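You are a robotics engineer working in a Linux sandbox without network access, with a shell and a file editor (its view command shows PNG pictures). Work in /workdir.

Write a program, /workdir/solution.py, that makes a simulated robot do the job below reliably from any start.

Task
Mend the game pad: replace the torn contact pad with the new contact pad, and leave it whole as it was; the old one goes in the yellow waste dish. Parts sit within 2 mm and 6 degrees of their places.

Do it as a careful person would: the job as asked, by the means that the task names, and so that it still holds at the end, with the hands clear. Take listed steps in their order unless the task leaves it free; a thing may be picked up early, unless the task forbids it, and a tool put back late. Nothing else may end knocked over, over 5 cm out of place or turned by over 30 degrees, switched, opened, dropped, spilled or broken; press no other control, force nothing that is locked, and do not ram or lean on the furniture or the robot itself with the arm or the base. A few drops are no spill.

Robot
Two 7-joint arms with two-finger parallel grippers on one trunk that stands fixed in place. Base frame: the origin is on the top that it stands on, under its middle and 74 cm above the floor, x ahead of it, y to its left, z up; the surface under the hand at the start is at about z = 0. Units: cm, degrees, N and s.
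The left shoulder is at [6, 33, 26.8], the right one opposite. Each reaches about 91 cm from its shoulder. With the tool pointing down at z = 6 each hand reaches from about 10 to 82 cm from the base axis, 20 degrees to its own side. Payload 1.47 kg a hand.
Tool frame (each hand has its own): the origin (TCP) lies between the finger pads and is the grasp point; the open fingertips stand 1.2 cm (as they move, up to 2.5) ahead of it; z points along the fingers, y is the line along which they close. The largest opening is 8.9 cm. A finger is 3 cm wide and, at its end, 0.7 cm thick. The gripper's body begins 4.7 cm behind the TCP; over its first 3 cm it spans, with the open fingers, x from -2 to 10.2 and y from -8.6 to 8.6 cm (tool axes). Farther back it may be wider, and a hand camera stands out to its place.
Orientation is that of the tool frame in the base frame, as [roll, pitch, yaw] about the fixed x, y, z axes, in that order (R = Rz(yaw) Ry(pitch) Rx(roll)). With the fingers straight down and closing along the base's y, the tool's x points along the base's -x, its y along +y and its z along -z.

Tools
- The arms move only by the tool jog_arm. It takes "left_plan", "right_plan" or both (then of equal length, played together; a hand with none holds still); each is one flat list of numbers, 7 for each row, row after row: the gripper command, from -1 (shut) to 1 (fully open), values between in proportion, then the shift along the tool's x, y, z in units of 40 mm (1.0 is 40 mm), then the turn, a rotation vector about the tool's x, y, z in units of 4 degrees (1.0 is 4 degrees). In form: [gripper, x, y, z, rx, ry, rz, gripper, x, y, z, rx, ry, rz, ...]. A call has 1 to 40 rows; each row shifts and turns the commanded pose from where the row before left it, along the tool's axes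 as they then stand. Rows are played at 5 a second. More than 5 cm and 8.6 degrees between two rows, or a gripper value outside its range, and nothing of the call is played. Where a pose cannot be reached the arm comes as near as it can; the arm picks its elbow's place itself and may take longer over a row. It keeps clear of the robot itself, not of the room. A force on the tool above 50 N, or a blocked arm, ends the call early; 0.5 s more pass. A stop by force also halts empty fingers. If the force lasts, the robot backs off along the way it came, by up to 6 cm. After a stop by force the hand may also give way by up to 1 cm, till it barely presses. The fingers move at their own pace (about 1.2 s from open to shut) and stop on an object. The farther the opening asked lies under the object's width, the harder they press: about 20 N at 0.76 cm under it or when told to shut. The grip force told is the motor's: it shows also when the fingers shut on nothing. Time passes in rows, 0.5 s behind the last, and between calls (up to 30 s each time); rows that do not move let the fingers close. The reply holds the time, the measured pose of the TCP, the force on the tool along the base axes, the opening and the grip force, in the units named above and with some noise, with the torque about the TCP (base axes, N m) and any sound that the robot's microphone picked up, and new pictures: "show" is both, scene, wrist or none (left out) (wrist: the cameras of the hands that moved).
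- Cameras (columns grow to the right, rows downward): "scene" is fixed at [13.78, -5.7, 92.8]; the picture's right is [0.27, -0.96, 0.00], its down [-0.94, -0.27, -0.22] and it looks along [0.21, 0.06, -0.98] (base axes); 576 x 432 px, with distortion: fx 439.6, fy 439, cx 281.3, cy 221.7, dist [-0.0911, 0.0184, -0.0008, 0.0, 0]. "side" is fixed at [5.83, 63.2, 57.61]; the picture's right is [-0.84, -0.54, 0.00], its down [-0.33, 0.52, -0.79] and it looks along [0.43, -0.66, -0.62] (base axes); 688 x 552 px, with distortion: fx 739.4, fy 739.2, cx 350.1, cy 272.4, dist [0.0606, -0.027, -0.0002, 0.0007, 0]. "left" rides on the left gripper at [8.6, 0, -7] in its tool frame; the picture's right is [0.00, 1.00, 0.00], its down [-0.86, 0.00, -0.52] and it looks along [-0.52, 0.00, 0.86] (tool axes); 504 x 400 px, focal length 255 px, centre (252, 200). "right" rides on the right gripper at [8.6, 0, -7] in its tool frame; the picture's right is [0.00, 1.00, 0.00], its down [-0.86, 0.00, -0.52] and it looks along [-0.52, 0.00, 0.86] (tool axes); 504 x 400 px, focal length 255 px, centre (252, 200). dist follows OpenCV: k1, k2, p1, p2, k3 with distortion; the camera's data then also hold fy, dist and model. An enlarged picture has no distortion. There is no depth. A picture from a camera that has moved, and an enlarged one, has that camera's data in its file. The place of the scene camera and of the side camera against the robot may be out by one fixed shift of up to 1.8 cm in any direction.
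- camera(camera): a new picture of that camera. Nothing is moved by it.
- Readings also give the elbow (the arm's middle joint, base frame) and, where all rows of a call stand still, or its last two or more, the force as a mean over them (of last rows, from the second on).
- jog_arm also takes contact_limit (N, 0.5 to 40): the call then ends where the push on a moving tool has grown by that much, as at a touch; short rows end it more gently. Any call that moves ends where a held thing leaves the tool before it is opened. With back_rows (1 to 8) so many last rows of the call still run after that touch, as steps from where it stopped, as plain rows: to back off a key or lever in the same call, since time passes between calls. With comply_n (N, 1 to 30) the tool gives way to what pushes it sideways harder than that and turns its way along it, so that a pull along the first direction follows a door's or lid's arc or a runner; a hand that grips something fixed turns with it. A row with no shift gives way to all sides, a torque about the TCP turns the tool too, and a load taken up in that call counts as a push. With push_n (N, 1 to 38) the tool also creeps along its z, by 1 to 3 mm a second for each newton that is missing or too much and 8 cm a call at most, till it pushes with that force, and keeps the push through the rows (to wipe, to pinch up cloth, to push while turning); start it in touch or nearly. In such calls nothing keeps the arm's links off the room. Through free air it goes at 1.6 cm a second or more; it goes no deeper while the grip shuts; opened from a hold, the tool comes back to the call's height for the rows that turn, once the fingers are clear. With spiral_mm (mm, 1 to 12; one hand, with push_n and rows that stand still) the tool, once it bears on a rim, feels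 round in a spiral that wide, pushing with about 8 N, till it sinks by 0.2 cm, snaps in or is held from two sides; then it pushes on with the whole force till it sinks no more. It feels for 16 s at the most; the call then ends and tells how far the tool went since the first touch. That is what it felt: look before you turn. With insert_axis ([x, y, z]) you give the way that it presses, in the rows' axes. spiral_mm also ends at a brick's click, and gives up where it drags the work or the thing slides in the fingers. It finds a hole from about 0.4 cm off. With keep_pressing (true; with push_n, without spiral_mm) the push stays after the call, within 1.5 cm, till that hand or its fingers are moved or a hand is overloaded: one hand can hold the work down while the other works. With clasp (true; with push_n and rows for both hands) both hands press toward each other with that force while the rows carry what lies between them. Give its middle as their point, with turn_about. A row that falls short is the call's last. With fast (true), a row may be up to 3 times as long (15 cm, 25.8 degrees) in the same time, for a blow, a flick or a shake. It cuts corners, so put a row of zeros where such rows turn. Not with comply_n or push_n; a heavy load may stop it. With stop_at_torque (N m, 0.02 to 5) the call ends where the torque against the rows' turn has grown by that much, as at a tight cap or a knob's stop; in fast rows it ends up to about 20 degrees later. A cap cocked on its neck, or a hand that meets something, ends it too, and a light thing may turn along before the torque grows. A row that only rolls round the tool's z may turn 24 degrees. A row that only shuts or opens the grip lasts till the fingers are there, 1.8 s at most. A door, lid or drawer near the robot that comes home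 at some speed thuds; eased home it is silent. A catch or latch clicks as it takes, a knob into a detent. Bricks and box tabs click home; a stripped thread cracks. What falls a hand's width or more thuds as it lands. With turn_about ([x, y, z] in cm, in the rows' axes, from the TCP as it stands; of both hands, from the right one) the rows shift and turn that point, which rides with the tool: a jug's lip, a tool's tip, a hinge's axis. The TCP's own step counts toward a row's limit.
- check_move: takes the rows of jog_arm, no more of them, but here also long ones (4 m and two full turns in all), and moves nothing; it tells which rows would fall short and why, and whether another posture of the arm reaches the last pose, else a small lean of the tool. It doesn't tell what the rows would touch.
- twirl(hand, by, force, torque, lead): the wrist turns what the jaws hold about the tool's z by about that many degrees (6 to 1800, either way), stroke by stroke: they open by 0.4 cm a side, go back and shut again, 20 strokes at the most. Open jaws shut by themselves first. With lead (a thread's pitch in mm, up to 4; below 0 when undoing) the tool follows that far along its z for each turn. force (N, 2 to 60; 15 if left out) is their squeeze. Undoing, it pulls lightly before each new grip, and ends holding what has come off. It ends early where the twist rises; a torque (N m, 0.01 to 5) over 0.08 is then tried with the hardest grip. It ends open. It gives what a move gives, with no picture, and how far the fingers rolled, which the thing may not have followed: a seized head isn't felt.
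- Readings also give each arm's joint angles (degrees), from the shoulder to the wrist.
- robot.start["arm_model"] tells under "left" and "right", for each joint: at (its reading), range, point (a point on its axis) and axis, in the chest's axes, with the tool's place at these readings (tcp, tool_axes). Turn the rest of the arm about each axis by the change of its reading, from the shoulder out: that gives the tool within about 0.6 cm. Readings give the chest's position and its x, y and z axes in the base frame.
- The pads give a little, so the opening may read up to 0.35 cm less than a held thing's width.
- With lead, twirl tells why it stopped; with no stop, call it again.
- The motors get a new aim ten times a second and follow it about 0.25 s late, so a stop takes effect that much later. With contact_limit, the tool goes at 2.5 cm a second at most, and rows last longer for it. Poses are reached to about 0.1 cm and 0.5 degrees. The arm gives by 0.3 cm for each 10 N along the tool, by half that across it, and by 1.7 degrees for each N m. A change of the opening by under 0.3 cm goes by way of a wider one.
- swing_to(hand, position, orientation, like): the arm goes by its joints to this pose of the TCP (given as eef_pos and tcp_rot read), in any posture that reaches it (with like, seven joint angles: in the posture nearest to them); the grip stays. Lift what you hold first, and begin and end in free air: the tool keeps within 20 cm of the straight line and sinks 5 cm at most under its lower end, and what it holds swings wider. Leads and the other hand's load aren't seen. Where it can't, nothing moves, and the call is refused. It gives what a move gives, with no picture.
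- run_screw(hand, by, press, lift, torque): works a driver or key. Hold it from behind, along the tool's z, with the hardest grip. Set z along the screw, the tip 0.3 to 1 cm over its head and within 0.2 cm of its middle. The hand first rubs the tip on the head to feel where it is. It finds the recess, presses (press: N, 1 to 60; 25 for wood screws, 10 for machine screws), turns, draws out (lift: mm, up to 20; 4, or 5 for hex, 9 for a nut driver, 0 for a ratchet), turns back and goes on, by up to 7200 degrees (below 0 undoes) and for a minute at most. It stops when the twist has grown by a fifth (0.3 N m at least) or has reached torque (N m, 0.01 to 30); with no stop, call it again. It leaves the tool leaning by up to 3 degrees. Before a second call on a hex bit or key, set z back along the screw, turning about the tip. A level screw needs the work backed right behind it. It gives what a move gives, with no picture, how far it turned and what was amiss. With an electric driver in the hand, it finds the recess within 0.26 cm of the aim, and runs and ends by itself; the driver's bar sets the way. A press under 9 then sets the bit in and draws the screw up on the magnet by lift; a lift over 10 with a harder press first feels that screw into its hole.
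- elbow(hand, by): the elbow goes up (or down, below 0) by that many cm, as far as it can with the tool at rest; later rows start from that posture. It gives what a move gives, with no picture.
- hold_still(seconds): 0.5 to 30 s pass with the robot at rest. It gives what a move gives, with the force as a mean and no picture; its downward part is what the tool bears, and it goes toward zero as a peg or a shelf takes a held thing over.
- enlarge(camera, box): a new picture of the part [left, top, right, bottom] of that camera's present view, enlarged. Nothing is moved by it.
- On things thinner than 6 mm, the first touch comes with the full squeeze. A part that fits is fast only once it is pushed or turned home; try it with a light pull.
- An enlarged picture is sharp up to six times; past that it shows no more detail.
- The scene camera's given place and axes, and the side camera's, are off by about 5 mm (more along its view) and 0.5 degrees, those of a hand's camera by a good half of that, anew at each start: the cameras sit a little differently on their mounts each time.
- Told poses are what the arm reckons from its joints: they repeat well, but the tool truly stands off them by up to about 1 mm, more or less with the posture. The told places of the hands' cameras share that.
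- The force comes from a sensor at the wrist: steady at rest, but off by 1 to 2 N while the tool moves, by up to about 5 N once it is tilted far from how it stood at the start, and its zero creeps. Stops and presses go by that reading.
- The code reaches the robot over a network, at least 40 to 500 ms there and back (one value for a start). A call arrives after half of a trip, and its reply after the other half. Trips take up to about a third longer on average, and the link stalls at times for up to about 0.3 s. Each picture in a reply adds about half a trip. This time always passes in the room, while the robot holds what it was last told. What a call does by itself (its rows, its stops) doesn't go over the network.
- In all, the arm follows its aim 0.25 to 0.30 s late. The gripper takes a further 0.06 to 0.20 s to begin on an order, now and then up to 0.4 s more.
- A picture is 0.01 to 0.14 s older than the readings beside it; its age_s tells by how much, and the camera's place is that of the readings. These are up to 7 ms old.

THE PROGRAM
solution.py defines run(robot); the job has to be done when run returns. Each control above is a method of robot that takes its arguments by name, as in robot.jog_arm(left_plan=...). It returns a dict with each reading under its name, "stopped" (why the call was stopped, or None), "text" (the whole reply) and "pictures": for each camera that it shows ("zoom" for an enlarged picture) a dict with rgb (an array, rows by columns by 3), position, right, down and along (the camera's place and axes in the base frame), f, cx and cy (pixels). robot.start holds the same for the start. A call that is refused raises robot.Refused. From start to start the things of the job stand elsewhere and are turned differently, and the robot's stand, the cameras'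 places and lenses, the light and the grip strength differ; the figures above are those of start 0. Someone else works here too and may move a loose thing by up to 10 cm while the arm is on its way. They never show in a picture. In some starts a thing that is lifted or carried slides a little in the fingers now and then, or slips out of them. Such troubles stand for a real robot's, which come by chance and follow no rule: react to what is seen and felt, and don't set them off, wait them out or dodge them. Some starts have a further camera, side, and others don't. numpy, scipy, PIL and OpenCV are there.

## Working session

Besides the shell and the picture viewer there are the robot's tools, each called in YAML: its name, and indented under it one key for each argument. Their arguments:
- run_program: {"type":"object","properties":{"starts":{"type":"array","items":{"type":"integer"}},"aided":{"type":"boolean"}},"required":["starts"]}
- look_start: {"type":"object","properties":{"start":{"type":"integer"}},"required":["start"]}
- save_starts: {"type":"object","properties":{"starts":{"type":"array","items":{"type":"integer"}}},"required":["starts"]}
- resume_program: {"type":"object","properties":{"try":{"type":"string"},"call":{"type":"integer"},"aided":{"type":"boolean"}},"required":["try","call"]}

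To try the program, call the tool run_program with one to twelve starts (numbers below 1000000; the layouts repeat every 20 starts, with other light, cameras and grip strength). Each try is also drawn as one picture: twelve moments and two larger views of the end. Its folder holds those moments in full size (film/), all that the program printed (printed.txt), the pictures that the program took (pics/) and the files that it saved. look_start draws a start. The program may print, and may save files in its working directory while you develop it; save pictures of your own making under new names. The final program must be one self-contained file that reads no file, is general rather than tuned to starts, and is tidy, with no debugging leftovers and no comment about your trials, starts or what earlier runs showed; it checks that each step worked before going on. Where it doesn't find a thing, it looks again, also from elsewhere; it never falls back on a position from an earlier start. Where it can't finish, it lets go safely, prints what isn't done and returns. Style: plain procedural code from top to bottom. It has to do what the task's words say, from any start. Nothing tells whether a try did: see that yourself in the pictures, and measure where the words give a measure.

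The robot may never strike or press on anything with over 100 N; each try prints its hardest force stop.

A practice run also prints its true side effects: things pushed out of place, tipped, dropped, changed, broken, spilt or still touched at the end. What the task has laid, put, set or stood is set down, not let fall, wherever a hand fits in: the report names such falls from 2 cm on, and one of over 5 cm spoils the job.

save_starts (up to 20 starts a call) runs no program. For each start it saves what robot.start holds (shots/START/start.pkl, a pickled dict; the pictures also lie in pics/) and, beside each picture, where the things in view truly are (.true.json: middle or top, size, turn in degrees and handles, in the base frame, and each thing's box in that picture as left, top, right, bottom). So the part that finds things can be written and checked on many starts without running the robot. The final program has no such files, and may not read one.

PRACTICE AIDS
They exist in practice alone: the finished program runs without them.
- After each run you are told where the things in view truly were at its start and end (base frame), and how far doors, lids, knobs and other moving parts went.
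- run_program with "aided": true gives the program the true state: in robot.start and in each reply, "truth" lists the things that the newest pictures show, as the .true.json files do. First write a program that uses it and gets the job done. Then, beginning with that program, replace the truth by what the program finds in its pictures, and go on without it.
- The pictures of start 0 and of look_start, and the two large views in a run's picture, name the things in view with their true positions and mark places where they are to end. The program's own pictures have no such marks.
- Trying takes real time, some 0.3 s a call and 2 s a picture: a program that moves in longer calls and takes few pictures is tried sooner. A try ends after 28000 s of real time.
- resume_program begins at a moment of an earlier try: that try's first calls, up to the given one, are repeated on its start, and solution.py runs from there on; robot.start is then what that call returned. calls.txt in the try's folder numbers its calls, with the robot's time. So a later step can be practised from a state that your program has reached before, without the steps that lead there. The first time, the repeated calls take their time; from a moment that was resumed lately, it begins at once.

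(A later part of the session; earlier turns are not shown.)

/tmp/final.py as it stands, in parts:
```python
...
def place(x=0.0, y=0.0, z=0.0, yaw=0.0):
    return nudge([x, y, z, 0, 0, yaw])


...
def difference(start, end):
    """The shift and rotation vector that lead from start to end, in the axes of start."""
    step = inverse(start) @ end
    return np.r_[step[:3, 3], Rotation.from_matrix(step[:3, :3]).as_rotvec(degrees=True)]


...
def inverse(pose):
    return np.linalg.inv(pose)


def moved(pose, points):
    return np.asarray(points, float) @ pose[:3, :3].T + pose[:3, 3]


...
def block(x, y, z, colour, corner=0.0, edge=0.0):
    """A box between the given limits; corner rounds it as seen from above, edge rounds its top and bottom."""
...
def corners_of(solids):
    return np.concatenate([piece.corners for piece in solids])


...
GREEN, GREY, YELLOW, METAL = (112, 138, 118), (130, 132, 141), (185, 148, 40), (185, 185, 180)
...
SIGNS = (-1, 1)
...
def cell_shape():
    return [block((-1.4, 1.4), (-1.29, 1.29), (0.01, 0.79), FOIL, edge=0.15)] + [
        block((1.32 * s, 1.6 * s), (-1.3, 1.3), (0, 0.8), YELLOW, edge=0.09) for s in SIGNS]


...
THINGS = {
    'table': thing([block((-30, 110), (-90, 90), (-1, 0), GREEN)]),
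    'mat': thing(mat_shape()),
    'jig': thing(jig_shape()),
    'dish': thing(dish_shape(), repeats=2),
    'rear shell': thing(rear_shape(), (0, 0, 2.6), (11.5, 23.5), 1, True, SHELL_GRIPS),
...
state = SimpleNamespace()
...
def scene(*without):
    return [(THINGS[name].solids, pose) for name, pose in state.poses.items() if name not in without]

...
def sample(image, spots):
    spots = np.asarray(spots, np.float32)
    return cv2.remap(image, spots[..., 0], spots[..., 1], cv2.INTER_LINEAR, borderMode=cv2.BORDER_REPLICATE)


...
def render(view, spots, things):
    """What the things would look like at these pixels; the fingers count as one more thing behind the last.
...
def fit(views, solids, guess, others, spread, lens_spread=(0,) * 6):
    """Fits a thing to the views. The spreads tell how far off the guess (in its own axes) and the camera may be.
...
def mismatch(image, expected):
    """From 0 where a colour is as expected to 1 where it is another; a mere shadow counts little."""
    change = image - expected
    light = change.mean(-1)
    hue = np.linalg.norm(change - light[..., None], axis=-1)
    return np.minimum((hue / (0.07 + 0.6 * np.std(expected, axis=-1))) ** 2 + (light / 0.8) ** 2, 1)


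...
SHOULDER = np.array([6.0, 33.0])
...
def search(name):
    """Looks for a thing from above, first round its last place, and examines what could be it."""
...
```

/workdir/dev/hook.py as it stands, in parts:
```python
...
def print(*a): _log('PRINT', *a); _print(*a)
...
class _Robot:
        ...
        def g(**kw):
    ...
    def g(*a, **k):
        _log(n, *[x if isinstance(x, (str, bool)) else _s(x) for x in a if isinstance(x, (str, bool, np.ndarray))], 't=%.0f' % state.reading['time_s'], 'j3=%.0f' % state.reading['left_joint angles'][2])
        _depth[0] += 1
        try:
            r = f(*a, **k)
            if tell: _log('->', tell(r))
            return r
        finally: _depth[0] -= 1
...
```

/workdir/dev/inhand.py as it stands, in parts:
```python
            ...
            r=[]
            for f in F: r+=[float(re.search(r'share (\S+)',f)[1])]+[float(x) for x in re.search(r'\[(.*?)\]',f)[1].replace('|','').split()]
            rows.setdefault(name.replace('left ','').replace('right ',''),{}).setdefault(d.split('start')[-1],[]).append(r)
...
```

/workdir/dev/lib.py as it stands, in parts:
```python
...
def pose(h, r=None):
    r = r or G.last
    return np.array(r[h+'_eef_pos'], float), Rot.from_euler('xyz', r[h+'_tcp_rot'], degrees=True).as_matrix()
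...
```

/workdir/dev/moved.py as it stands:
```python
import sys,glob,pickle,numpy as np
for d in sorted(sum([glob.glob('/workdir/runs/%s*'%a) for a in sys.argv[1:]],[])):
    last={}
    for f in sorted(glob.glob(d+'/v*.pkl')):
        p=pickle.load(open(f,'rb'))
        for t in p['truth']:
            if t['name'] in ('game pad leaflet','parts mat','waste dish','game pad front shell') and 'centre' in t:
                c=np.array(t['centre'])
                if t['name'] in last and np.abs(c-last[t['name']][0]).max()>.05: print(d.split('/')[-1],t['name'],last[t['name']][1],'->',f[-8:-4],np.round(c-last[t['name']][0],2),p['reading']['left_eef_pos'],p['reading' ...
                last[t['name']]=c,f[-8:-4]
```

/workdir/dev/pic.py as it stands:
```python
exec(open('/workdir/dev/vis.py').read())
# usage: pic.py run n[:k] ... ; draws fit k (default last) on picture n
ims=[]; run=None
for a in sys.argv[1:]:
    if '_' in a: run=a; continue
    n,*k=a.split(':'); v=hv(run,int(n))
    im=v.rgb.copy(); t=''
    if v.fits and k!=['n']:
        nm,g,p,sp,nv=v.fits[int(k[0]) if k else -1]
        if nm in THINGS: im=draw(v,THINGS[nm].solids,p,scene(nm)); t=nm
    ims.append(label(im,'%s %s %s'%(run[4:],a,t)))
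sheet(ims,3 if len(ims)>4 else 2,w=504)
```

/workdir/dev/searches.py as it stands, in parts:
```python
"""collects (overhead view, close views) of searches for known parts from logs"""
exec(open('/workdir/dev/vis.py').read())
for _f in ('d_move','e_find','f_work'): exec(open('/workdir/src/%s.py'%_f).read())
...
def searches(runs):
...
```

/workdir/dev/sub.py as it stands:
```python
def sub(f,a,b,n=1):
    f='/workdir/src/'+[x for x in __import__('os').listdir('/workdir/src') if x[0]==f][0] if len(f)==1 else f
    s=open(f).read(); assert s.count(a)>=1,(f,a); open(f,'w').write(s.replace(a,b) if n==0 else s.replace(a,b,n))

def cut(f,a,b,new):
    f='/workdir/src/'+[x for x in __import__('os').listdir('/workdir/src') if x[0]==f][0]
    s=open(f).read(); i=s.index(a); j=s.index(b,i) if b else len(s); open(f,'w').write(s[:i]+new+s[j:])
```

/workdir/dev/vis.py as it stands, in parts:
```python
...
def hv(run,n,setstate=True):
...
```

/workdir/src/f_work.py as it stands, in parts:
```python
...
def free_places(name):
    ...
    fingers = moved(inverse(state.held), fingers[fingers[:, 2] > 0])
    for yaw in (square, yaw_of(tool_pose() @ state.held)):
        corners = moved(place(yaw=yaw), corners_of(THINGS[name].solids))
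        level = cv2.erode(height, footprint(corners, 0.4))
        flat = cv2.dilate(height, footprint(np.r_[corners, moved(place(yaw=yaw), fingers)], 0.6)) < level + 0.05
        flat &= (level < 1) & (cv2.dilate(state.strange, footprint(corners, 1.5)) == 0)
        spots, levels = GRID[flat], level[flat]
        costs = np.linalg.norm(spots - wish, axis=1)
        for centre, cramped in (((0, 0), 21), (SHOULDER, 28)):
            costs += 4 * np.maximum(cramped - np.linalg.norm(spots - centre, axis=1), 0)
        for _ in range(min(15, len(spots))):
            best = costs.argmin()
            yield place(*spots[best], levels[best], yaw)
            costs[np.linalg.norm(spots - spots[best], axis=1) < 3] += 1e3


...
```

```bash
cd /workdir && python dev/moved.py 027_start8; grep -A14 "bring cell aside" runs/027_start1/log.txt | cut -c1-130; grep -A12 "bring cell aside" runs/027_start7/log.txt | cut -c1-130 | tail -6; python dev/pic.py 027_start1 19 20:0 20:1 027_start3 132 133:0 133:1
```

```text
027_start8 game pad leaflet v111 -> v112 [0.7 0.3 0. ] [48.95, 6.3, 8.48] [-179.9, -0.1, -135.0]
bring cell aside t=72 j3=-35
  fit v017 cell share 0.86 (26.99 5.97 3.60 y-0.0 t0.0) [0.00 -0.02 0.00 | 0.0 0.0 -0.1]  
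  pick cell False t=75 j3=-6
    move t=80 touch 4 ok off -0.00 -0.01 0.02 F [0.2, 0.0, -0.2] o 3.97  
    fit v018 cell share 0.93 (26.99 5.97 3.60 y0.1 t0.0) [-0.00 -0.00 0.00 | 0.0 0.0 0.2]  
    fit v019 cell share 0.98 (26.98 5.99 3.57 y0.0 t0.5) [-0.01 -0.05 0.00 | 0.0 -0.0 0.1]  
    -> False o=3.19 g=20 F=[-0.4, 0.5, 0.0] tool (26.98 5.97 6.30 y89.9 t0.3)
  lay_aside t=81 j3=-6
    carry (38.00 6.00 -0.00 y0.0 t0.0) t=81 j3=-6
      move t=83 touch None ok off 0.02 -0.01 -0.02 F [0.2, -0.1, 0.0] o 3.19 HEARD: POP 
      kept_in_hand t=83 j3=-11
        fit v020 cell share 0.57 (38.04 6.03 4.53 y0.0 t0.1) [0.00 0.01 0.00 | -0.0 -0.0 0.0]  
        fit v020 cell share 0.91 (38.02 6.41 4.43 y-0.2 t17.7) [-0.01 0.38 -0.11 | -17.6 -0.0 -0.2]  
        -> False
      -> False
  lay_aside t=82 j3=-16
    carry (43.00 1.00 -0.00 y0.3 t0.0) t=82 j3=-16
      move t=84 touch None ok off 0.01 -0.00 0.01 F [0.4, 0.2, -0.1] o 3.2 HEARD: POP 
      kept_in_hand t=84 j3=-21
        fit v020 cell share 0.80 (43.03 1.01 4.62 y0.1 t0.1) [0.00 0.01 0.00 | 0.0 -0.0 0.1]  
        fit v020 cell share 0.97 (43.02 1.25 4.58 y0.1 t12.9) [-0.01 0.25 -0.05 | -12.8 -0.0 0.0]  
```

View /workdir/pics/m.png

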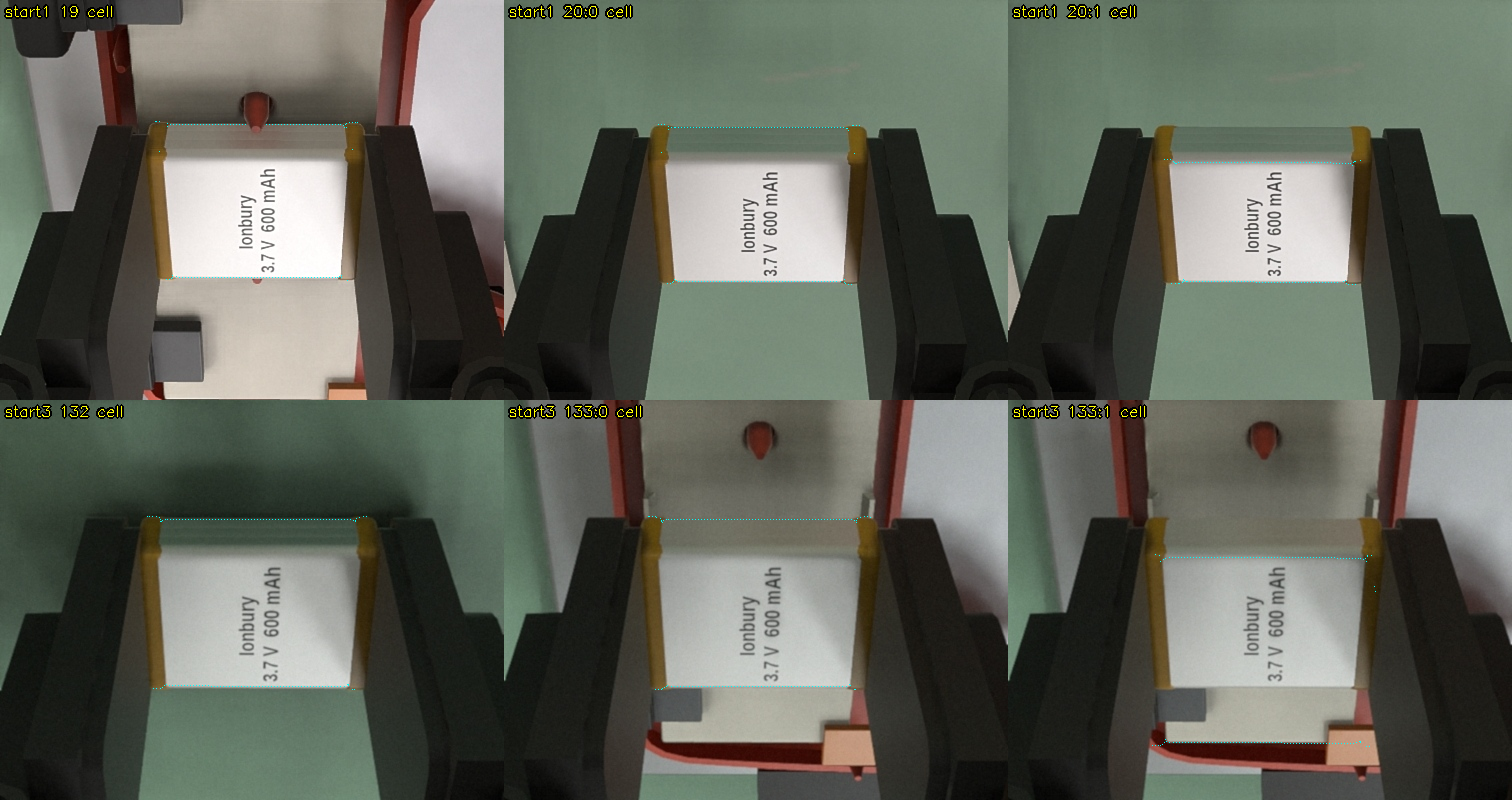

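```bash
cd /workdir && cat > /tmp/t.py <<'EOF'
exec(open('/workdir/dev/vis.py').read())
data=[]
for d in sorted(glob.glob('runs/02[67]*')):
    r=d[5:]; L=open(d+'/log.txt').read()
    for w in ('aside','seat'):
        if 'bring cell '+w not in L: continue
        i=L.index('bring cell '+w); j=L.index('bring',i+5) if 'bring' in L[i+5:] else len(L)
        blk=L[i:j]
        if 'slipped' in blk: continue
        ns=[int(n) for n in re.findall(r'fit v(\d+) cell',blk)]
        data.append((r,w,ns[:4]))
V={(r,n):hv(r,n) for r,w,ns in data for n in ns}
def use(r,n):
    v=V[r,n]; state.lens=v.p['lens']; state.poses=v.p['poses']; return v
def ev(tag,solids):
    rows={'aside':[],'seat':[]}; alarms=0
    for r,w,ns in data:
        v=use(r,ns[0]); nm,g,p,sp,nv=v.fits[0]
        ref=state.poses['jig']@THINGS['cell'].seat if w=='aside' else p
        q0,s0=fit([v],solids,g,scene('cell'),sp)
        v=use(r,ns[1]); q1,s1=fit([v],solids,q0,scene('cell'),v.fits[0][3])
        v=use(r,ns[2]); nm,g,p,sp,nv=v.fits[0]; g=g@place(0,difference(g,q1)[1])
        q2,s2=fit([v],solids,g,scene('cell'),sp); held=inverse(v.tool)@q2
        v=use(r,ns[3]); g=v.tool@held
        a,sa=fit([v],solids,g,scene('cell'),v.fits[0][3]); b,sb=fit([v],solids,g,scene('cell'),v.fits[1][3])
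        c=corners_of(solids); drift=moved(inverse(v.tool)@b,c)-moved(held,c)
        astray=drift[:,2].mean()>.12 or np.linalg.norm(drift,axis=1).max()>.35
        alarms+=not(max(sa,sb)>.25 and not(astray and sb>sa+.15))
        rows[w].append([difference(ref,q0)[1],difference(ref,q1)[1],difference(q1,q2)[1],s0,s1,s2,sa,sb,np.linalg.norm(drift,axis=1).max()])
    print(tag,'alarms',alarms)
    for w in rows:
        a=np.array(rows[w]); print('  ',w,len(a),'y',a[:,:3].mean(0).round(3),a[:,:3].std(0).round(3),'min shares',a[:,3:8].min(0).round(2),'mean',a[:,3:8].mean(0).round(2),'drift',np.sort(a[:,8])[-4:].round(2))
tapes=lambda: [block((1.32*s,1.6*s),(-1.3,1.3),(0,0.8),YELLOW,edge=0.09) for s in SIGNS]
ev('now',cell_shape())
for col in (204,235):
    ev('plate %d'%col,[block((-1.4,1.4),(-1.29,1.29),(0.62,0.79),(col,col,col+3),edge=0.08)]+tapes())
    ev('plate2 %d'%col,[block((-1.4,1.4),(-1.24,1.24),(0.76,0.79),(col,col,col+3))]+tapes())
ev('tapes',tapes())
EOF
python /tmp/t.py
```

```text
now alarms 18
   aside 14 y [-0.035 -0.032 -0.032] [0.041 0.055 0.042] min shares [0.85 0.91 0.96 0.08 0.9 ] mean [0.91 0.96 0.98 0.64 0.95] drift [0.71 0.72 0.74 0.78]
   seat 11 y [-0.011 -0.    -0.013] [0.008 0.019 0.023] min shares [0.93 0.94 0.98 0.31 0.49] mean [0.98 0.98 0.99 0.65 0.8 ] drift [1.02 1.06 1.23 1.24]
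plate 204 alarms 13
   aside 14 y [-0.049 -0.05  -0.017] [0.103 0.139 0.033] min shares [0.51 0.54 0.18 0.05 0.51] mean [0.58 0.63 0.35 0.38 0.73] drift [0.67 0.67 0.67 0.67]
   seat 11 y [-0.028 -0.017 -0.018] [0.008 0.02  0.027] min shares [0.86 0.69 0.52 0.24 0.39] mean [0.93 0.72 0.53 0.29 0.65] drift [0.48 0.79 0.8  0.88]
plate2 204 alarms 1
   aside 14 y [ 0.003 -0.011 -0.034] [0.053 0.06  0.047] min shares [0.71 0.57 0.41 0.34 0.61] mean [0.78 0.69 0.54 0.52 0.83] drift [0.28 0.33 0.34 0.36]
   seat 11 y [ 0.01   0.009 -0.049] [0.008 0.018 0.051] min shares [0.93 0.7  0.37 0.21 0.42] mean [0.97 0.77 0.56 0.49 0.67] drift [0.35 0.37 0.84 0.99]
plate 235 alarms 10
   aside 14 y [-0.068 -0.063 -0.031] [0.045 0.064 0.035] min shares [0.6  0.66 0.19 0.16 0.5 ] mean [0.65 0.7  0.54 0.46 0.7 ] drift [0.64 0.64 0.64 0.66]
   seat 11 y [-0.011 -0.016 -0.018] [0.009 0.02  0.027] min shares [0.91 0.7  0.53 0.16 0.5 ] mean [0.95 0.72 0.55 0.45 0.56] drift [0.82 0.82 0.91 0.95]
plate2 235 alarms 0
   aside 14 y [ 0.004 -0.018 -0.036] [0.053 0.066 0.042] min shares [0.67 0.58 0.41 0.46 0.76] mean [0.77 0.69 0.55 0.65 0.9 ] drift [0.29 0.31 0.31 0.34]
   seat 11 y [ 0.01   0.009 -0.037] [0.008 0.017 0.041] min shares [0.93 0.84 0.51 0.21 0.42] mean [0.97 0.93 0.77 0.51 0.66] drift [0.33 0.36 0.85 0.99]
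tapes alarms 25
   aside 14 y [-0.011 -0.021 -0.012] [0.039 0.068 0.027] min shares [0.52 0.55 0.42 0.35 0.77] mean [0.62 0.6  0.51 0.5  0.83] drift [0.87 0.89 0.89 0.98]
   seat 11 y [ 0.014  0.031 -0.005] [0.016 0.023 0.019] min shares [0.67 0.56 0.4  0.38 0.8 ] mean [0.76 0.61 0.54 0.53 0.84] drift [0.91 0.92 0.92 0.95]
```

```bash
cd /workdir && cat > /tmp/t.py <<'EOF'
exec(open('/workdir/dev/vis.py').read())
pairs=[]
for d in sorted(glob.glob('runs/02[567]*')):
    r=d[5:]; L=open(d+'/log.txt').read().split('\n'); ref=None
    for i,l in enumerate(L):
        s=l.strip()
        if s.startswith('->') and ' o=' in s: ref=int(L[i-1].strip()[5:8])
        if s.startswith('kept_in_hand') and L[i+1].strip().startswith('fit'):
            pairs.append((r,ref,int(L[i+1].strip()[5:8]),L[i+3].strip()=='-> True'))
def slide(a,b,name,pose,grow,blur):
    spots=np.mgrid[0:a.image.shape[0],0:a.image.shape[1]][::-1].transpose(1,2,0).astype(float)
    scale=a.f/np.linalg.norm(pose[:3,3]-a.camera[:3,3])
    owner=render(a,spots[::2,::2].reshape(-1,2),[(THINGS[name].solids,pose)])[1].reshape(spots[::2,::2].shape[:2])
    owner=cv2.resize(owner.astype(np.float32),a.image.shape[1::-1],interpolation=cv2.INTER_NEAREST)
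    dist=ndimage.distance_transform_edt(owner!=0)-ndimage.distance_transform_edt(owner==0)
    mask=(dist<grow*scale)&(ndimage.distance_transform_edt(owner!=1)>0.1*scale)
    later=sample(b.image,(spots-a.centre)*b.f/a.f+b.centre)
    F=[]
    for im in (a.image,later):
        im=cv2.GaussianBlur(im,(0,0),max(1,blur*scale))
        g=np.concatenate(np.gradient(im,axis=(0,1)),-1)*max(1,blur*scale)*2.5
        g/=np.linalg.norm(g,axis=-1,keepdims=True)+0.15
        F.append(g.astype(np.float32))
    T=F[0]*mask[...,None]; R=int(1.0*scale)
    ys,xs=np.nonzero(mask); y0,y1,x0,x1=ys.min(),ys.max()+1,xs.min(),xs.max()+1
    P=np.pad(F[1],((R,R),(3,3),(0,0)))[y0:y1+2*R,x0:x1+6]; T=T[y0:y1,x0:x1]
    c=sum(cv2.matchTemplate(np.ascontiguousarray(P[...,k]),np.ascontiguousarray(T[...,k]),cv2.TM_CCORR) for k in range(6))
    n=np.sqrt(cv2.matchTemplate((P**2).sum(-1),mask[y0:y1,x0:x1].astype(np.float32),cv2.TM_CCORR)*(T**2).sum())
    c/=n; c=c.max(1)
    return c[R],c.max(),(c.argmax()-R)/scale
res=[]
for r,n0,n1,kept in pairs:
    b=hv(r,n1); a=hv(r,n0); name,g,p,_,_=a.fits[0]
    res.append((name,r,n1,kept,*slide(a,b,name,p,-0.06,0.04),*slide(a,b,name,p,0.06,0.04)))
pickle.dump(res,open('/tmp/res.pkl','wb'))
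for name in sorted({x[0].replace('left ','').replace('right ','') for x in res}):
    X=[x for x in res if name in x[0]]; a=np.array([x[4:] for x in X]); k=np.array([x[3] for x in X])
    print(name,len(X),'in: zero',np.sort(a[k,0])[[0,1,k.sum()//2]].round(2),'shift',np.sort(np.abs(a[k,2]))[-3:].round(2),' out: zero',np.sort(a[k,3])[[0,1,k.sum()//2]].round(2),'shift',np.sort(np.abs(a[k,5]))[-3:].round(2))
    for x in X:
        if not x[3] or abs(x[9])>.08: print('    ',x[:4],np.round(x[4:],2))
EOF
time python /tmp/t.py
```

```text
board 33 in: zero [0.64 0.69 0.79] shift [0.   0.   0.03]  out: zero [0.59 0.65 0.74] shift [0.   0.   0.03]
     ('board', '026_start12', 69, False) [0.83 0.83 0.   0.78 0.78 0.  ]
cell 30 in: zero [0.82 0.83 0.93] shift [0.02 0.02 0.02]  out: zero [0.78 0.79 0.86] shift [0.02 0.02 0.02]
     ('cell', '027_start0', 27, False) [0.94 0.94 0.   0.86 0.86 0.02]
     ('cell', '027_start1', 20, False) [0.94 0.94 0.   0.81 0.81 0.  ]
     ('cell', '027_start3', 25, False) [0.94 0.94 0.   0.82 0.83 0.02]
     ('cell', '027_start3', 133, False) [0.93 0.93 0.   0.86 0.86 0.  ]
     ('cell', '027_start4', 25, False) [0.94 0.94 0.   0.84 0.84 0.  ]
     ('cell', '027_start5', 25, False) [0.93 0.93 0.   0.84 0.84 0.  ]
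     ('cell', '027_start7', 20, False) [0.94 0.94 0.   0.84 0.84 0.02]
     ('cell', '027_start8', 20, False) [0.95 0.95 0.   0.82 0.82 0.02]
frame 31 in: zero [0.63 0.64 0.75] shift [0.03 0.03 0.03]  out: zero [0.67 0.69 0.78] shift [0.03 0.03 0.03]
key 58 in: zero [0.83 0.84 0.89] shift [0.   0.   0.01]  out: zero [0.8  0.81 0.87] shift [0.01 0.01 0.01]
motor 63 in: zero [0.28 0.73 0.85] shift [0.02 0.02 0.14]  out: zero [0.34 0.41 0.69] shift [0.02 0.02 0.14]
     ('left motor', '026_start0', 40, False) [ 0.24  0.77 -0.14  0.17  0.62 -0.14]
     ('left motor', '026_start28', 89, False) [ 0.2   0.81 -0.14  0.23  0.73 -0.14]
     ('left motor', '026_start28', 90, True) [ 0.28  0.86 -0.14  0.34  0.82 -0.14]
new pad 13 in: zero [0.75 0.77 0.84] shift [0.   0.02 0.02]  out: zero [0.71 0.74 0.8 ] shift [0.   0.02 0.02]
rear shell 32 in: zero [0.44 0.51 0.66] shift [0. 0. 0.]  out: zero [0.46 0.51 0.66] shift [0. 0. 0.]
     ('rear shell', '027_start0', 20, False) [ 0.24  0.35 -0.37  0.27  0.35 -0.37]
torn pad 13 in: zero [0.68 0.68 0.73] shift [0.   0.   0.02]  out: zero [0.56 0.57 0.6 ] shift [0.   0.   0.02]
real	0m51.559s
user	1m37.891s
sys	0m4.073s
```

```bash
cd /workdir && cat > /tmp/t.py <<'EOF'
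exec(open('/workdir/dev/searches.py').read())
def colours(views,solids,pose):
    errors=[]
    for view in views:
        spots=np.mgrid[0:view.image.shape[1]:4,0:view.image.shape[0]:4].reshape(2,-1).T.astype(float)
        _,owner,expected=render(view,spots,[(solids,pose)])
        errors+=list(mismatch(view.image[spots[:,1].astype(int),spots[:,0].astype(int)],expected)[owner==0])
    return 1-np.mean(errors)
from collections import defaultdict
R=defaultdict(list)
for d in sorted(glob.glob('runs/02[3567]*')):
    r=d[5:]; L=open(d+'/log.txt').read().split('\n'); cur=None; best={}
    for l in L:
        s=l.strip(); ind=len(l)-len(l.lstrip())
        if cur and ind<=cur[1]: cur=None
        if s.startswith('search'): cur=(re.sub(r' t=.*','',s[7:]),ind)
        elif cur and s.startswith('fit'):
            n=int(s[5:8]); sh=float(re.search(r'share (\S+)',s)[1]); k=best.get(n,(0,0,-1))
            best[n]=(max(sh,k[0]),k[2]+1 if sh>=k[0] else k[1],k[2]+1)
    for n,(sh,i,_) in best.items():
        if sh<.4: continue
        v=hv(r,n); nm,g,p,sp,nv=v.fits[i]
        if nv<2: continue
        vs=[v]+([hv(r,n-1)] if nv>2 else [])
        R[nm.replace('left ','').replace('right ','')].append((round(colours(vs,THINGS[nm].solids,p),2),sh,r[:3]+r[9:],n))
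for k,v in R.items(): v.sort(); print(k,len(v),'median',v[len(v)//2][0],[tuple(map(str,x)) for x in v[:4]])
EOF
python /tmp/t.py | tr -d "'"; grep -A40 "INJECT drop frame" runs/027_start1/log.txt | cut -c1-190 | grep -v LOW | grep -v "^ *fit" | head -16
```

```text
mat 30 median 0.86 [(0.8, 0.83, 02328, 6), (0.81, 0.78, 02628, 6), (0.82, 0.79, 02622, 6), (0.82, 0.88, 0275, 6)]
dish 60 median 0.6 [(0.48, 0.62, 02327, 46), (0.48, 0.63, 02622, 62), (0.48, 0.65, 02331, 46), (0.49, 0.68, 0277, 72)]
new pad 35 median 0.69 [(0.03, 0.69, 0278, 80), (0.16, 0.57, 0278, 78), (0.3, 0.41, 02631, 11), (0.55, 0.82, 02631, 16)]
cell 28 median 0.72 [(0.64, 0.91, 0274, 28), (0.66, 0.87, 0275, 28), (0.66, 0.89, 0278, 23), (0.68, 0.92, 02324, 104)]
board 23 median 0.46 [(0.26, 0.43, 0260, 59), (0.35, 0.61, 0274, 102), (0.36, 0.68, 0273, 64), (0.37, 0.64, 0273, 96)]
rear shell 23 median 0.82 [(0.79, 0.76, 02530, 132), (0.79, 0.86, 02330, 102), (0.8, 0.82, 0272, 17), (0.8, 0.85, 02330, 120)]
motor 11 median 0.66 [(0.35, 0.88, 02331, 69), (0.39, 0.48, 0278, 118), (0.53, 0.77, 0275, 117), (0.65, 0.84, 02530, 98)]
key 4 median 0.67 [(0.62, 0.75, 0274, 38), (0.64, 0.83, 02530, 112), (0.67, 0.91, 02622, 99), (0.73, 0.87, 02326, 87)]
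torn pad 7 median 0.61 [(0.59, 0.76, 02622, 65), (0.6, 0.92, 02329, 53), (0.61, 0.7, 0272, 79), (0.61, 0.92, 02331, 53)]
frame 10 median 0.91 [(0.7, 0.94, 0277, 49), (0.81, 0.93, 0270, 60), (0.83, 0.95, 0270, 56), (0.86, 0.85, 0273, 54)]
      INJECT drop frame 0.68 (16.11 -10.50 4.52 y-0.0 t0.3) []
  PRINT frame: injected drop; trying again
  search frame t=191 j3=-4
  pick frame False t=200 j3=-0
    move t=210 touch 4 ok off 0.02 -0.01 0.02 F [-0.2, 0.0, 0.0] o 4.87  
    -> False o=3.59 g=20 F=[0.3, -0.1, 0.5] tool (20.47 -4.65 4.93 y90.4 t5.8)
  lay_aside t=212 j3=4
    carry (11.50 -17.50 -0.00 y0.0 t0.0) t=212 j3=4
      kept_in_hand t=214 j3=10
        -> True
      -> True
    move t=219 touch 3 ok off 0.10 0.16 1.44 F [0.1, 0.1, 0.1] o 3.59  
    kept_in_hand t=219 j3=9
      -> True
    carry (13.50 6.00 -0.00 y0.0 t0.0) t=219 j3=9
      move t=220 touch None STOP off -1.95 -23.39 -2.18 F [0.1, 0.2, 0.0] o 3.59  
```

```bash
cd /workdir && grep -A40 "INJECT drop frame" runs/027_start1/log.txt | cut -c1-190 | grep -v LOW | grep -v "^ *fit" | sed -n 17,30p; tail -5 runs/027_start1/calls.txt | cut -c1-300; grep -n "STOP\|unreach" runs/027_start1/log.txt | tail -5 | cut -c1-200; python dev/pic.py 027_start8 77:n 78:8 118 027_start7 $(grep -o "fit v[0-9]*" runs/027_start7/log.txt | tail -1 | cut -c6-) 027_start0 56 60
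```

```text
  PRINT frame: the hand did not get there; trying again
  move t=222 touch None STOP off -0.02 -0.00 -2.73 F [0.3, 0.0, -0.2] o 4.37  
  search frame t=222 j3=10
    unreach left hand would fall short: row 2, 3, 4 (row 2: the arm would meet the other arm; short by 1.8 cm and 5.0 degr
    move t=225 touch None STOP off 2.66 -2.67 -12.69 F [0.7, 0.0, -0.1] o 8.88  
234 236.5 s check_move
235 237.3 s jog_arm
236 238.1 s jog_arm
237 238.9 s jog_arm
238 239.8 s jog_arm
234:    unreach left hand would fall short: row 2, 3, 4 (row 2: the arm would meet the other arm; short by 1.8 cm and 5.0 degr
235:    move t=237 touch None STOP off 2.66 -2.67 -12.69 F [0.1, 0.2, 0.0] o 8.88  
237:  move t=238 touch None STOP off 0.00 0.00 -1.59 F [-0.1, 0.2, 0.2] o 8.88  
239:move t=239 touch None STOP off 0.00 0.00 -1.59 F [-0.2, 0.1, -0.3] o 8.88  
240:move t=240 touch None STOP off 0.00 0.00 -8.00 F [0.0, 0.1, -0.1] o 8.88  
```

View /workdir/pics/m.png

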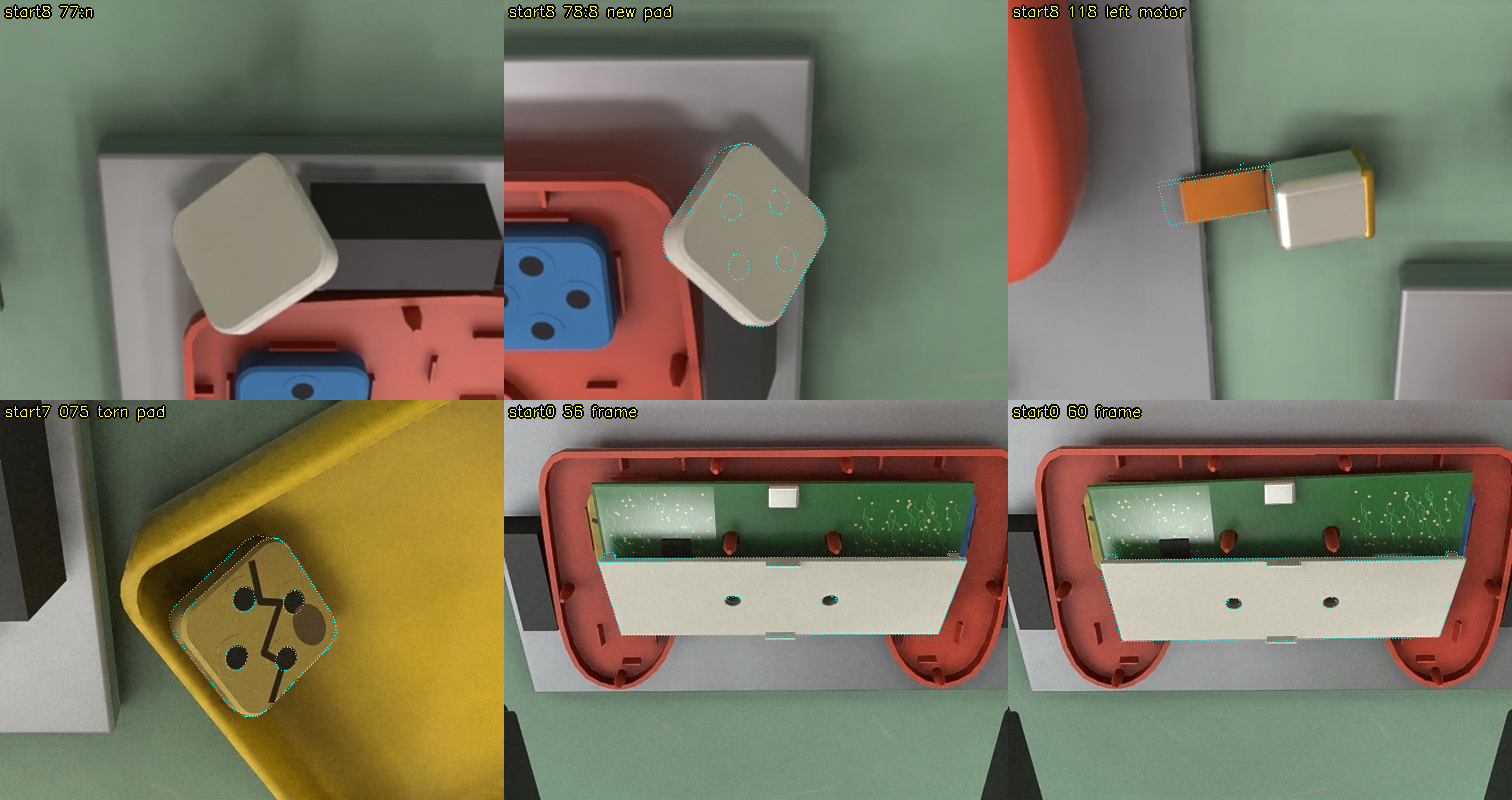

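```bash
cd /workdir && cat dev/places.py; cat > /tmp/unstick.py <<'EOF'
def run(robot):
    r = robot.hold_still(seconds=0.5)
    print(r['text'][:900])
    r = robot.jog_arm(left_plan=[1, 0, 0, -0.3, 0, 0, 0])
    print('UP', r['stopped'], r['text'][:400], r['left_eef_pos'])
    for name, row in (('back', [1, -0.3, 0, 0, 0, 0, 0]), ('y+', [1, 0, 0.3, 0, 0, 0, 0]), ('y-', [1, 0, -0.3, 0, 0, 0, 0])):
        print(name, robot.check_move(left_plan=row * 3)['text'][:250])
    try:
        r = robot.swing_to(hand='left', position=[38.6, 14.2, 30.1], orientation=[180, 0, -90], like=[30, -20, 0, 125, 0, 75, -60])
        print('SWING', r['stopped'], r['text'][:300], r['left_eef_pos'])
    except robot.Refused as e:
        print('refused', e)
EOF
cp /tmp/unstick.py solution.py
```

```text
exec(open('/workdir/dev/vis.py').read())
exec(open('/workdir/src/d_move.py').read()); exec(open('/workdir/src/e_find.py').read()); exec(open('/workdir/src/f_work.py').read())
ims=[]
for s in range(20):
    t=json.load(open(glob.glob('shots/%d/pics/*scene*.true.json'%s)[0])); t=t if isinstance(t,list) else t.get('things',t)
    T={x['name']:x for x in t}
    for f in glob.glob('shots/%d/pics/*.true.json'%s):
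        t=json.load(open(f)); t=t if isinstance(t,list) else t.get('things',t)
        for x in t: T.setdefault(x['name'],x)
    m=T['parts mat']['centre']; J=place(m[0]-.2,m[1]-23.5)
    state.poses={'table':np.eye(4),'jig':J,'mat':place(*m[:2]),'dish':place(*T['waste dish']['centre'][:2],0,T['waste dish']['yaw']),'new pad':place(*T['new contact pad']['centre'][:2],0,T['new contact pad']['yaw'])}
    for n in COVERING+['torn pad']: state.poses[n]=seat_of(n)
    state.strange=np.maximum(GRID[...,0]-J[0,3]-16.7,0)*1.4*(abs(GRID[...,1]-J[1,3])<27)+.5*(np.linalg.norm(GRID-SHOULDER,axis=2)<7)
    for n in COVERING:
        g=possible_grips(n,seat_of(n))[0]; state.held=inverse(g.hold); state.hold=g
        tool_pose=lambda: g.tool
        for goal in free_places(n):
            if has_room(goal@g.hold,[g.opening],n): break
        state.poses[n]=goal
    P=np.stack(np.meshgrid(np.arange(58,5,-.2),np.arange(52,-30,-.2),indexing='ij'),-1)
    d,o,c,_=cast(scene(),np.array([30,0,2e4]),(lambda r:r/np.linalg.norm(r,axis=1,keepdims=True))(np.c_[P.reshape(-1,2),np.zeros(P.size//2)]-[30,0,2e4]))
    im=c.reshape(*P.shape[:2],3).astype(np.uint8); im[(on_grid(state.strange,P.reshape(-1,2))>0).reshape(P.shape[:2])]=230
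    im[abs(np.linalg.norm(P-SHOULDER,axis=2)-21)<.15]=0
    ims.append(label(im,str(s)))
sheet(ims,4)
```

resume_program:
  try: "027_start1"
  call: 237
  aided: true

```text
start 1: the program ran to its end; ended at 243 s after 6 calls; force stops 0; side effects: none; picture: runs/028_start1/film.png
truly, at the start (base frame, cm): new contact pad middle [38.7, -6.0, 0.3], turned 156.0 degrees; game pad front shell middle [25.2, 6.0, 2.9], turned -90.0 degrees; shoulder key middle [29.1, 9.8, 3.1], turned -90.0 degrees; shoulder key middle [29.1, 2.2, 3.1], turned -90.0 degrees; game pad rear shell middle [25.2, 6.0, 3.7], turned -90.0 degrees; yellow waste dish top [22.9, -12.7, 0.4], turned -26.0 degrees; game pad leaflet middle [53.6, 6.0, 13.3], turned -90.0 degrees; parts mat middle [27.2, 29.5, 0.6], turned -90.0 degrees; waste dish middle [22.9, -12.7, 1.2], turned -26.0 degrees
truly, at the end (base frame, cm): new contact pad middle [38.7, -6.0, 0.3], turned 156.0 degrees; game pad board middle [27.0, 6.0, 3.1], turned -90.0 degrees; game pad front shell middle [25.2, 6.0, 2.9], turned -90.0 degrees; inner frame middle [12.1, -17.3, 0.3], turned -89.0 degrees; rumble motor middle [39.7, 16.0, 0.8], turned -90.0 degrees; rumble motor middle [35.3, -2.4, 0.8], turned -90.0 degrees; shoulder key middle [34.5, 12.5, 0.9], turned -90.0 degrees; shoulder key middle [39.5, -0.5, 0.9], turned -91.0 degrees; pouch cell middle [38.0, 5.6, 0.4], turned -90.0 degrees; game pad rear shell middle [36.6, 29.5, 1.5], turned -90.0 degrees; torn contact pad middle [27.0, 10.4, 2.5], turned -90.0 degrees; yellow waste dish top [22.9, -12.7, 0.4], turned -26.0 degrees; game pad leaflet middle [53.6, 6.0, 13.3], turned -90.0 degrees; parts mat middle [27.2, 29.5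, 0.6], turned -90.0 degrees; waste dish middle [22.9, -12.7, 1.2], turned -26.0 degrees
time_s: 240.0
left_eef_pos: [11.54, -17.34, 4.93]
left_tcp_rot: [-179.9, -0.1, -89.8]
left_ft_force: [0.1, 0.2, 0.0]
left_mean force: [0.0, 0.11, -0.08]
left_torque: [-0.03, 0.02, 0.0]
left_opening: 8.88
left_grasp_force: 0.1
left_joint angles: [74.3, 22.5, 9.6, 120.1, -6.1, 37.8, -1.8]
left_elbow: [9.51, 17.4, 51.91]
right_eef_pos: [46.32, -35.01, 47.1]
right_tcp_rot: [179.8, 0.1, 160.2]
right_ft_force: [0.3, -0.2, 0.0]
right_mean force: [-0.04, -0.26, 0.01]
right_torque: [0.0, 0.03, 0.0]
right_opening: 8.88
right_grasp_force: 0.1
right_joint angles: [-2.8, -8.2, -0.2, 85.3, 0.1, 102.7, -163.1]
right_elbow: [6.98, -33.08, 56.58]
chest position: [-0.0, -0.02, 26.78]
chest axes: [[1.0, 0.0, 0.0], [0.0, 1.0, 0.0], [0.0, 0.0, 1.0]]
UP None time_s: 240.8
left_eef_pos: [11.54, -17.34, 4.93]
left_tcp_rot: [-179.9, -0.1, -89.8]
left_ft_force: [-0.1, 0.2, -0.2]
left_torque: [-0.02, -0.01, 0.01]
left_opening: 8.88
left_grasp_force: 0.0
left_joint angles: [74.3, 22.5, 9.6, 120.1, -6.1, 37.8, -1.8]
left_elbow: [9.51, 17.4, 51.91]
left hand out of reach, approached as far as the arm can: row 1 (row 1: the arm would meet the other arm; short  [11.54, -17.34, 4.93]
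back every row is in reach
y+ left hand would fall short: row 1, 2, 3 (row 1: the arm would meet the other arm; short by 1.2 cm and 0.0 degrees; no clear posture reaches the last pose from here; it does with the tool turned by [-11.0, -11.0, 0.0] degrees about the base axes)
y- every row is in reach
SWING None time_s: 243.0
left_eef_pos: [38.62, 14.22, 30.1]
left_tcp_rot: [-180.0, 0.0, -90.0]
left_ft_force: [0.1, 0.2, -0.2]
left_torque: [-0.03, 0.02, -0.01]
left_opening: 8.88
left_grasp_force: 0.0
left_joint angles: [29.6, -19.9, 0.3, 124.8, 0.1, 75.1, -60.1]
left_elbow: [1.6, 35.5, 56.09]
right_eef_pos:  [38.62, 14.22, 30.1]
```

```bash
cd /workdir && cat > /tmp/ed.py <<'EOF'
exec(open('/workdir/dev/sub.py').read())
sub('f', "for centre, cramped in (((0, 0), 21), (SHOULDER, 28)):", "for centre, cramped in (((0, 0), 21), (SHOULDER, 28), (SHOULDER * [1, -1], 32)):")
EOF
python /tmp/ed.py; python dev/places.py
```

```text
(no output)
```

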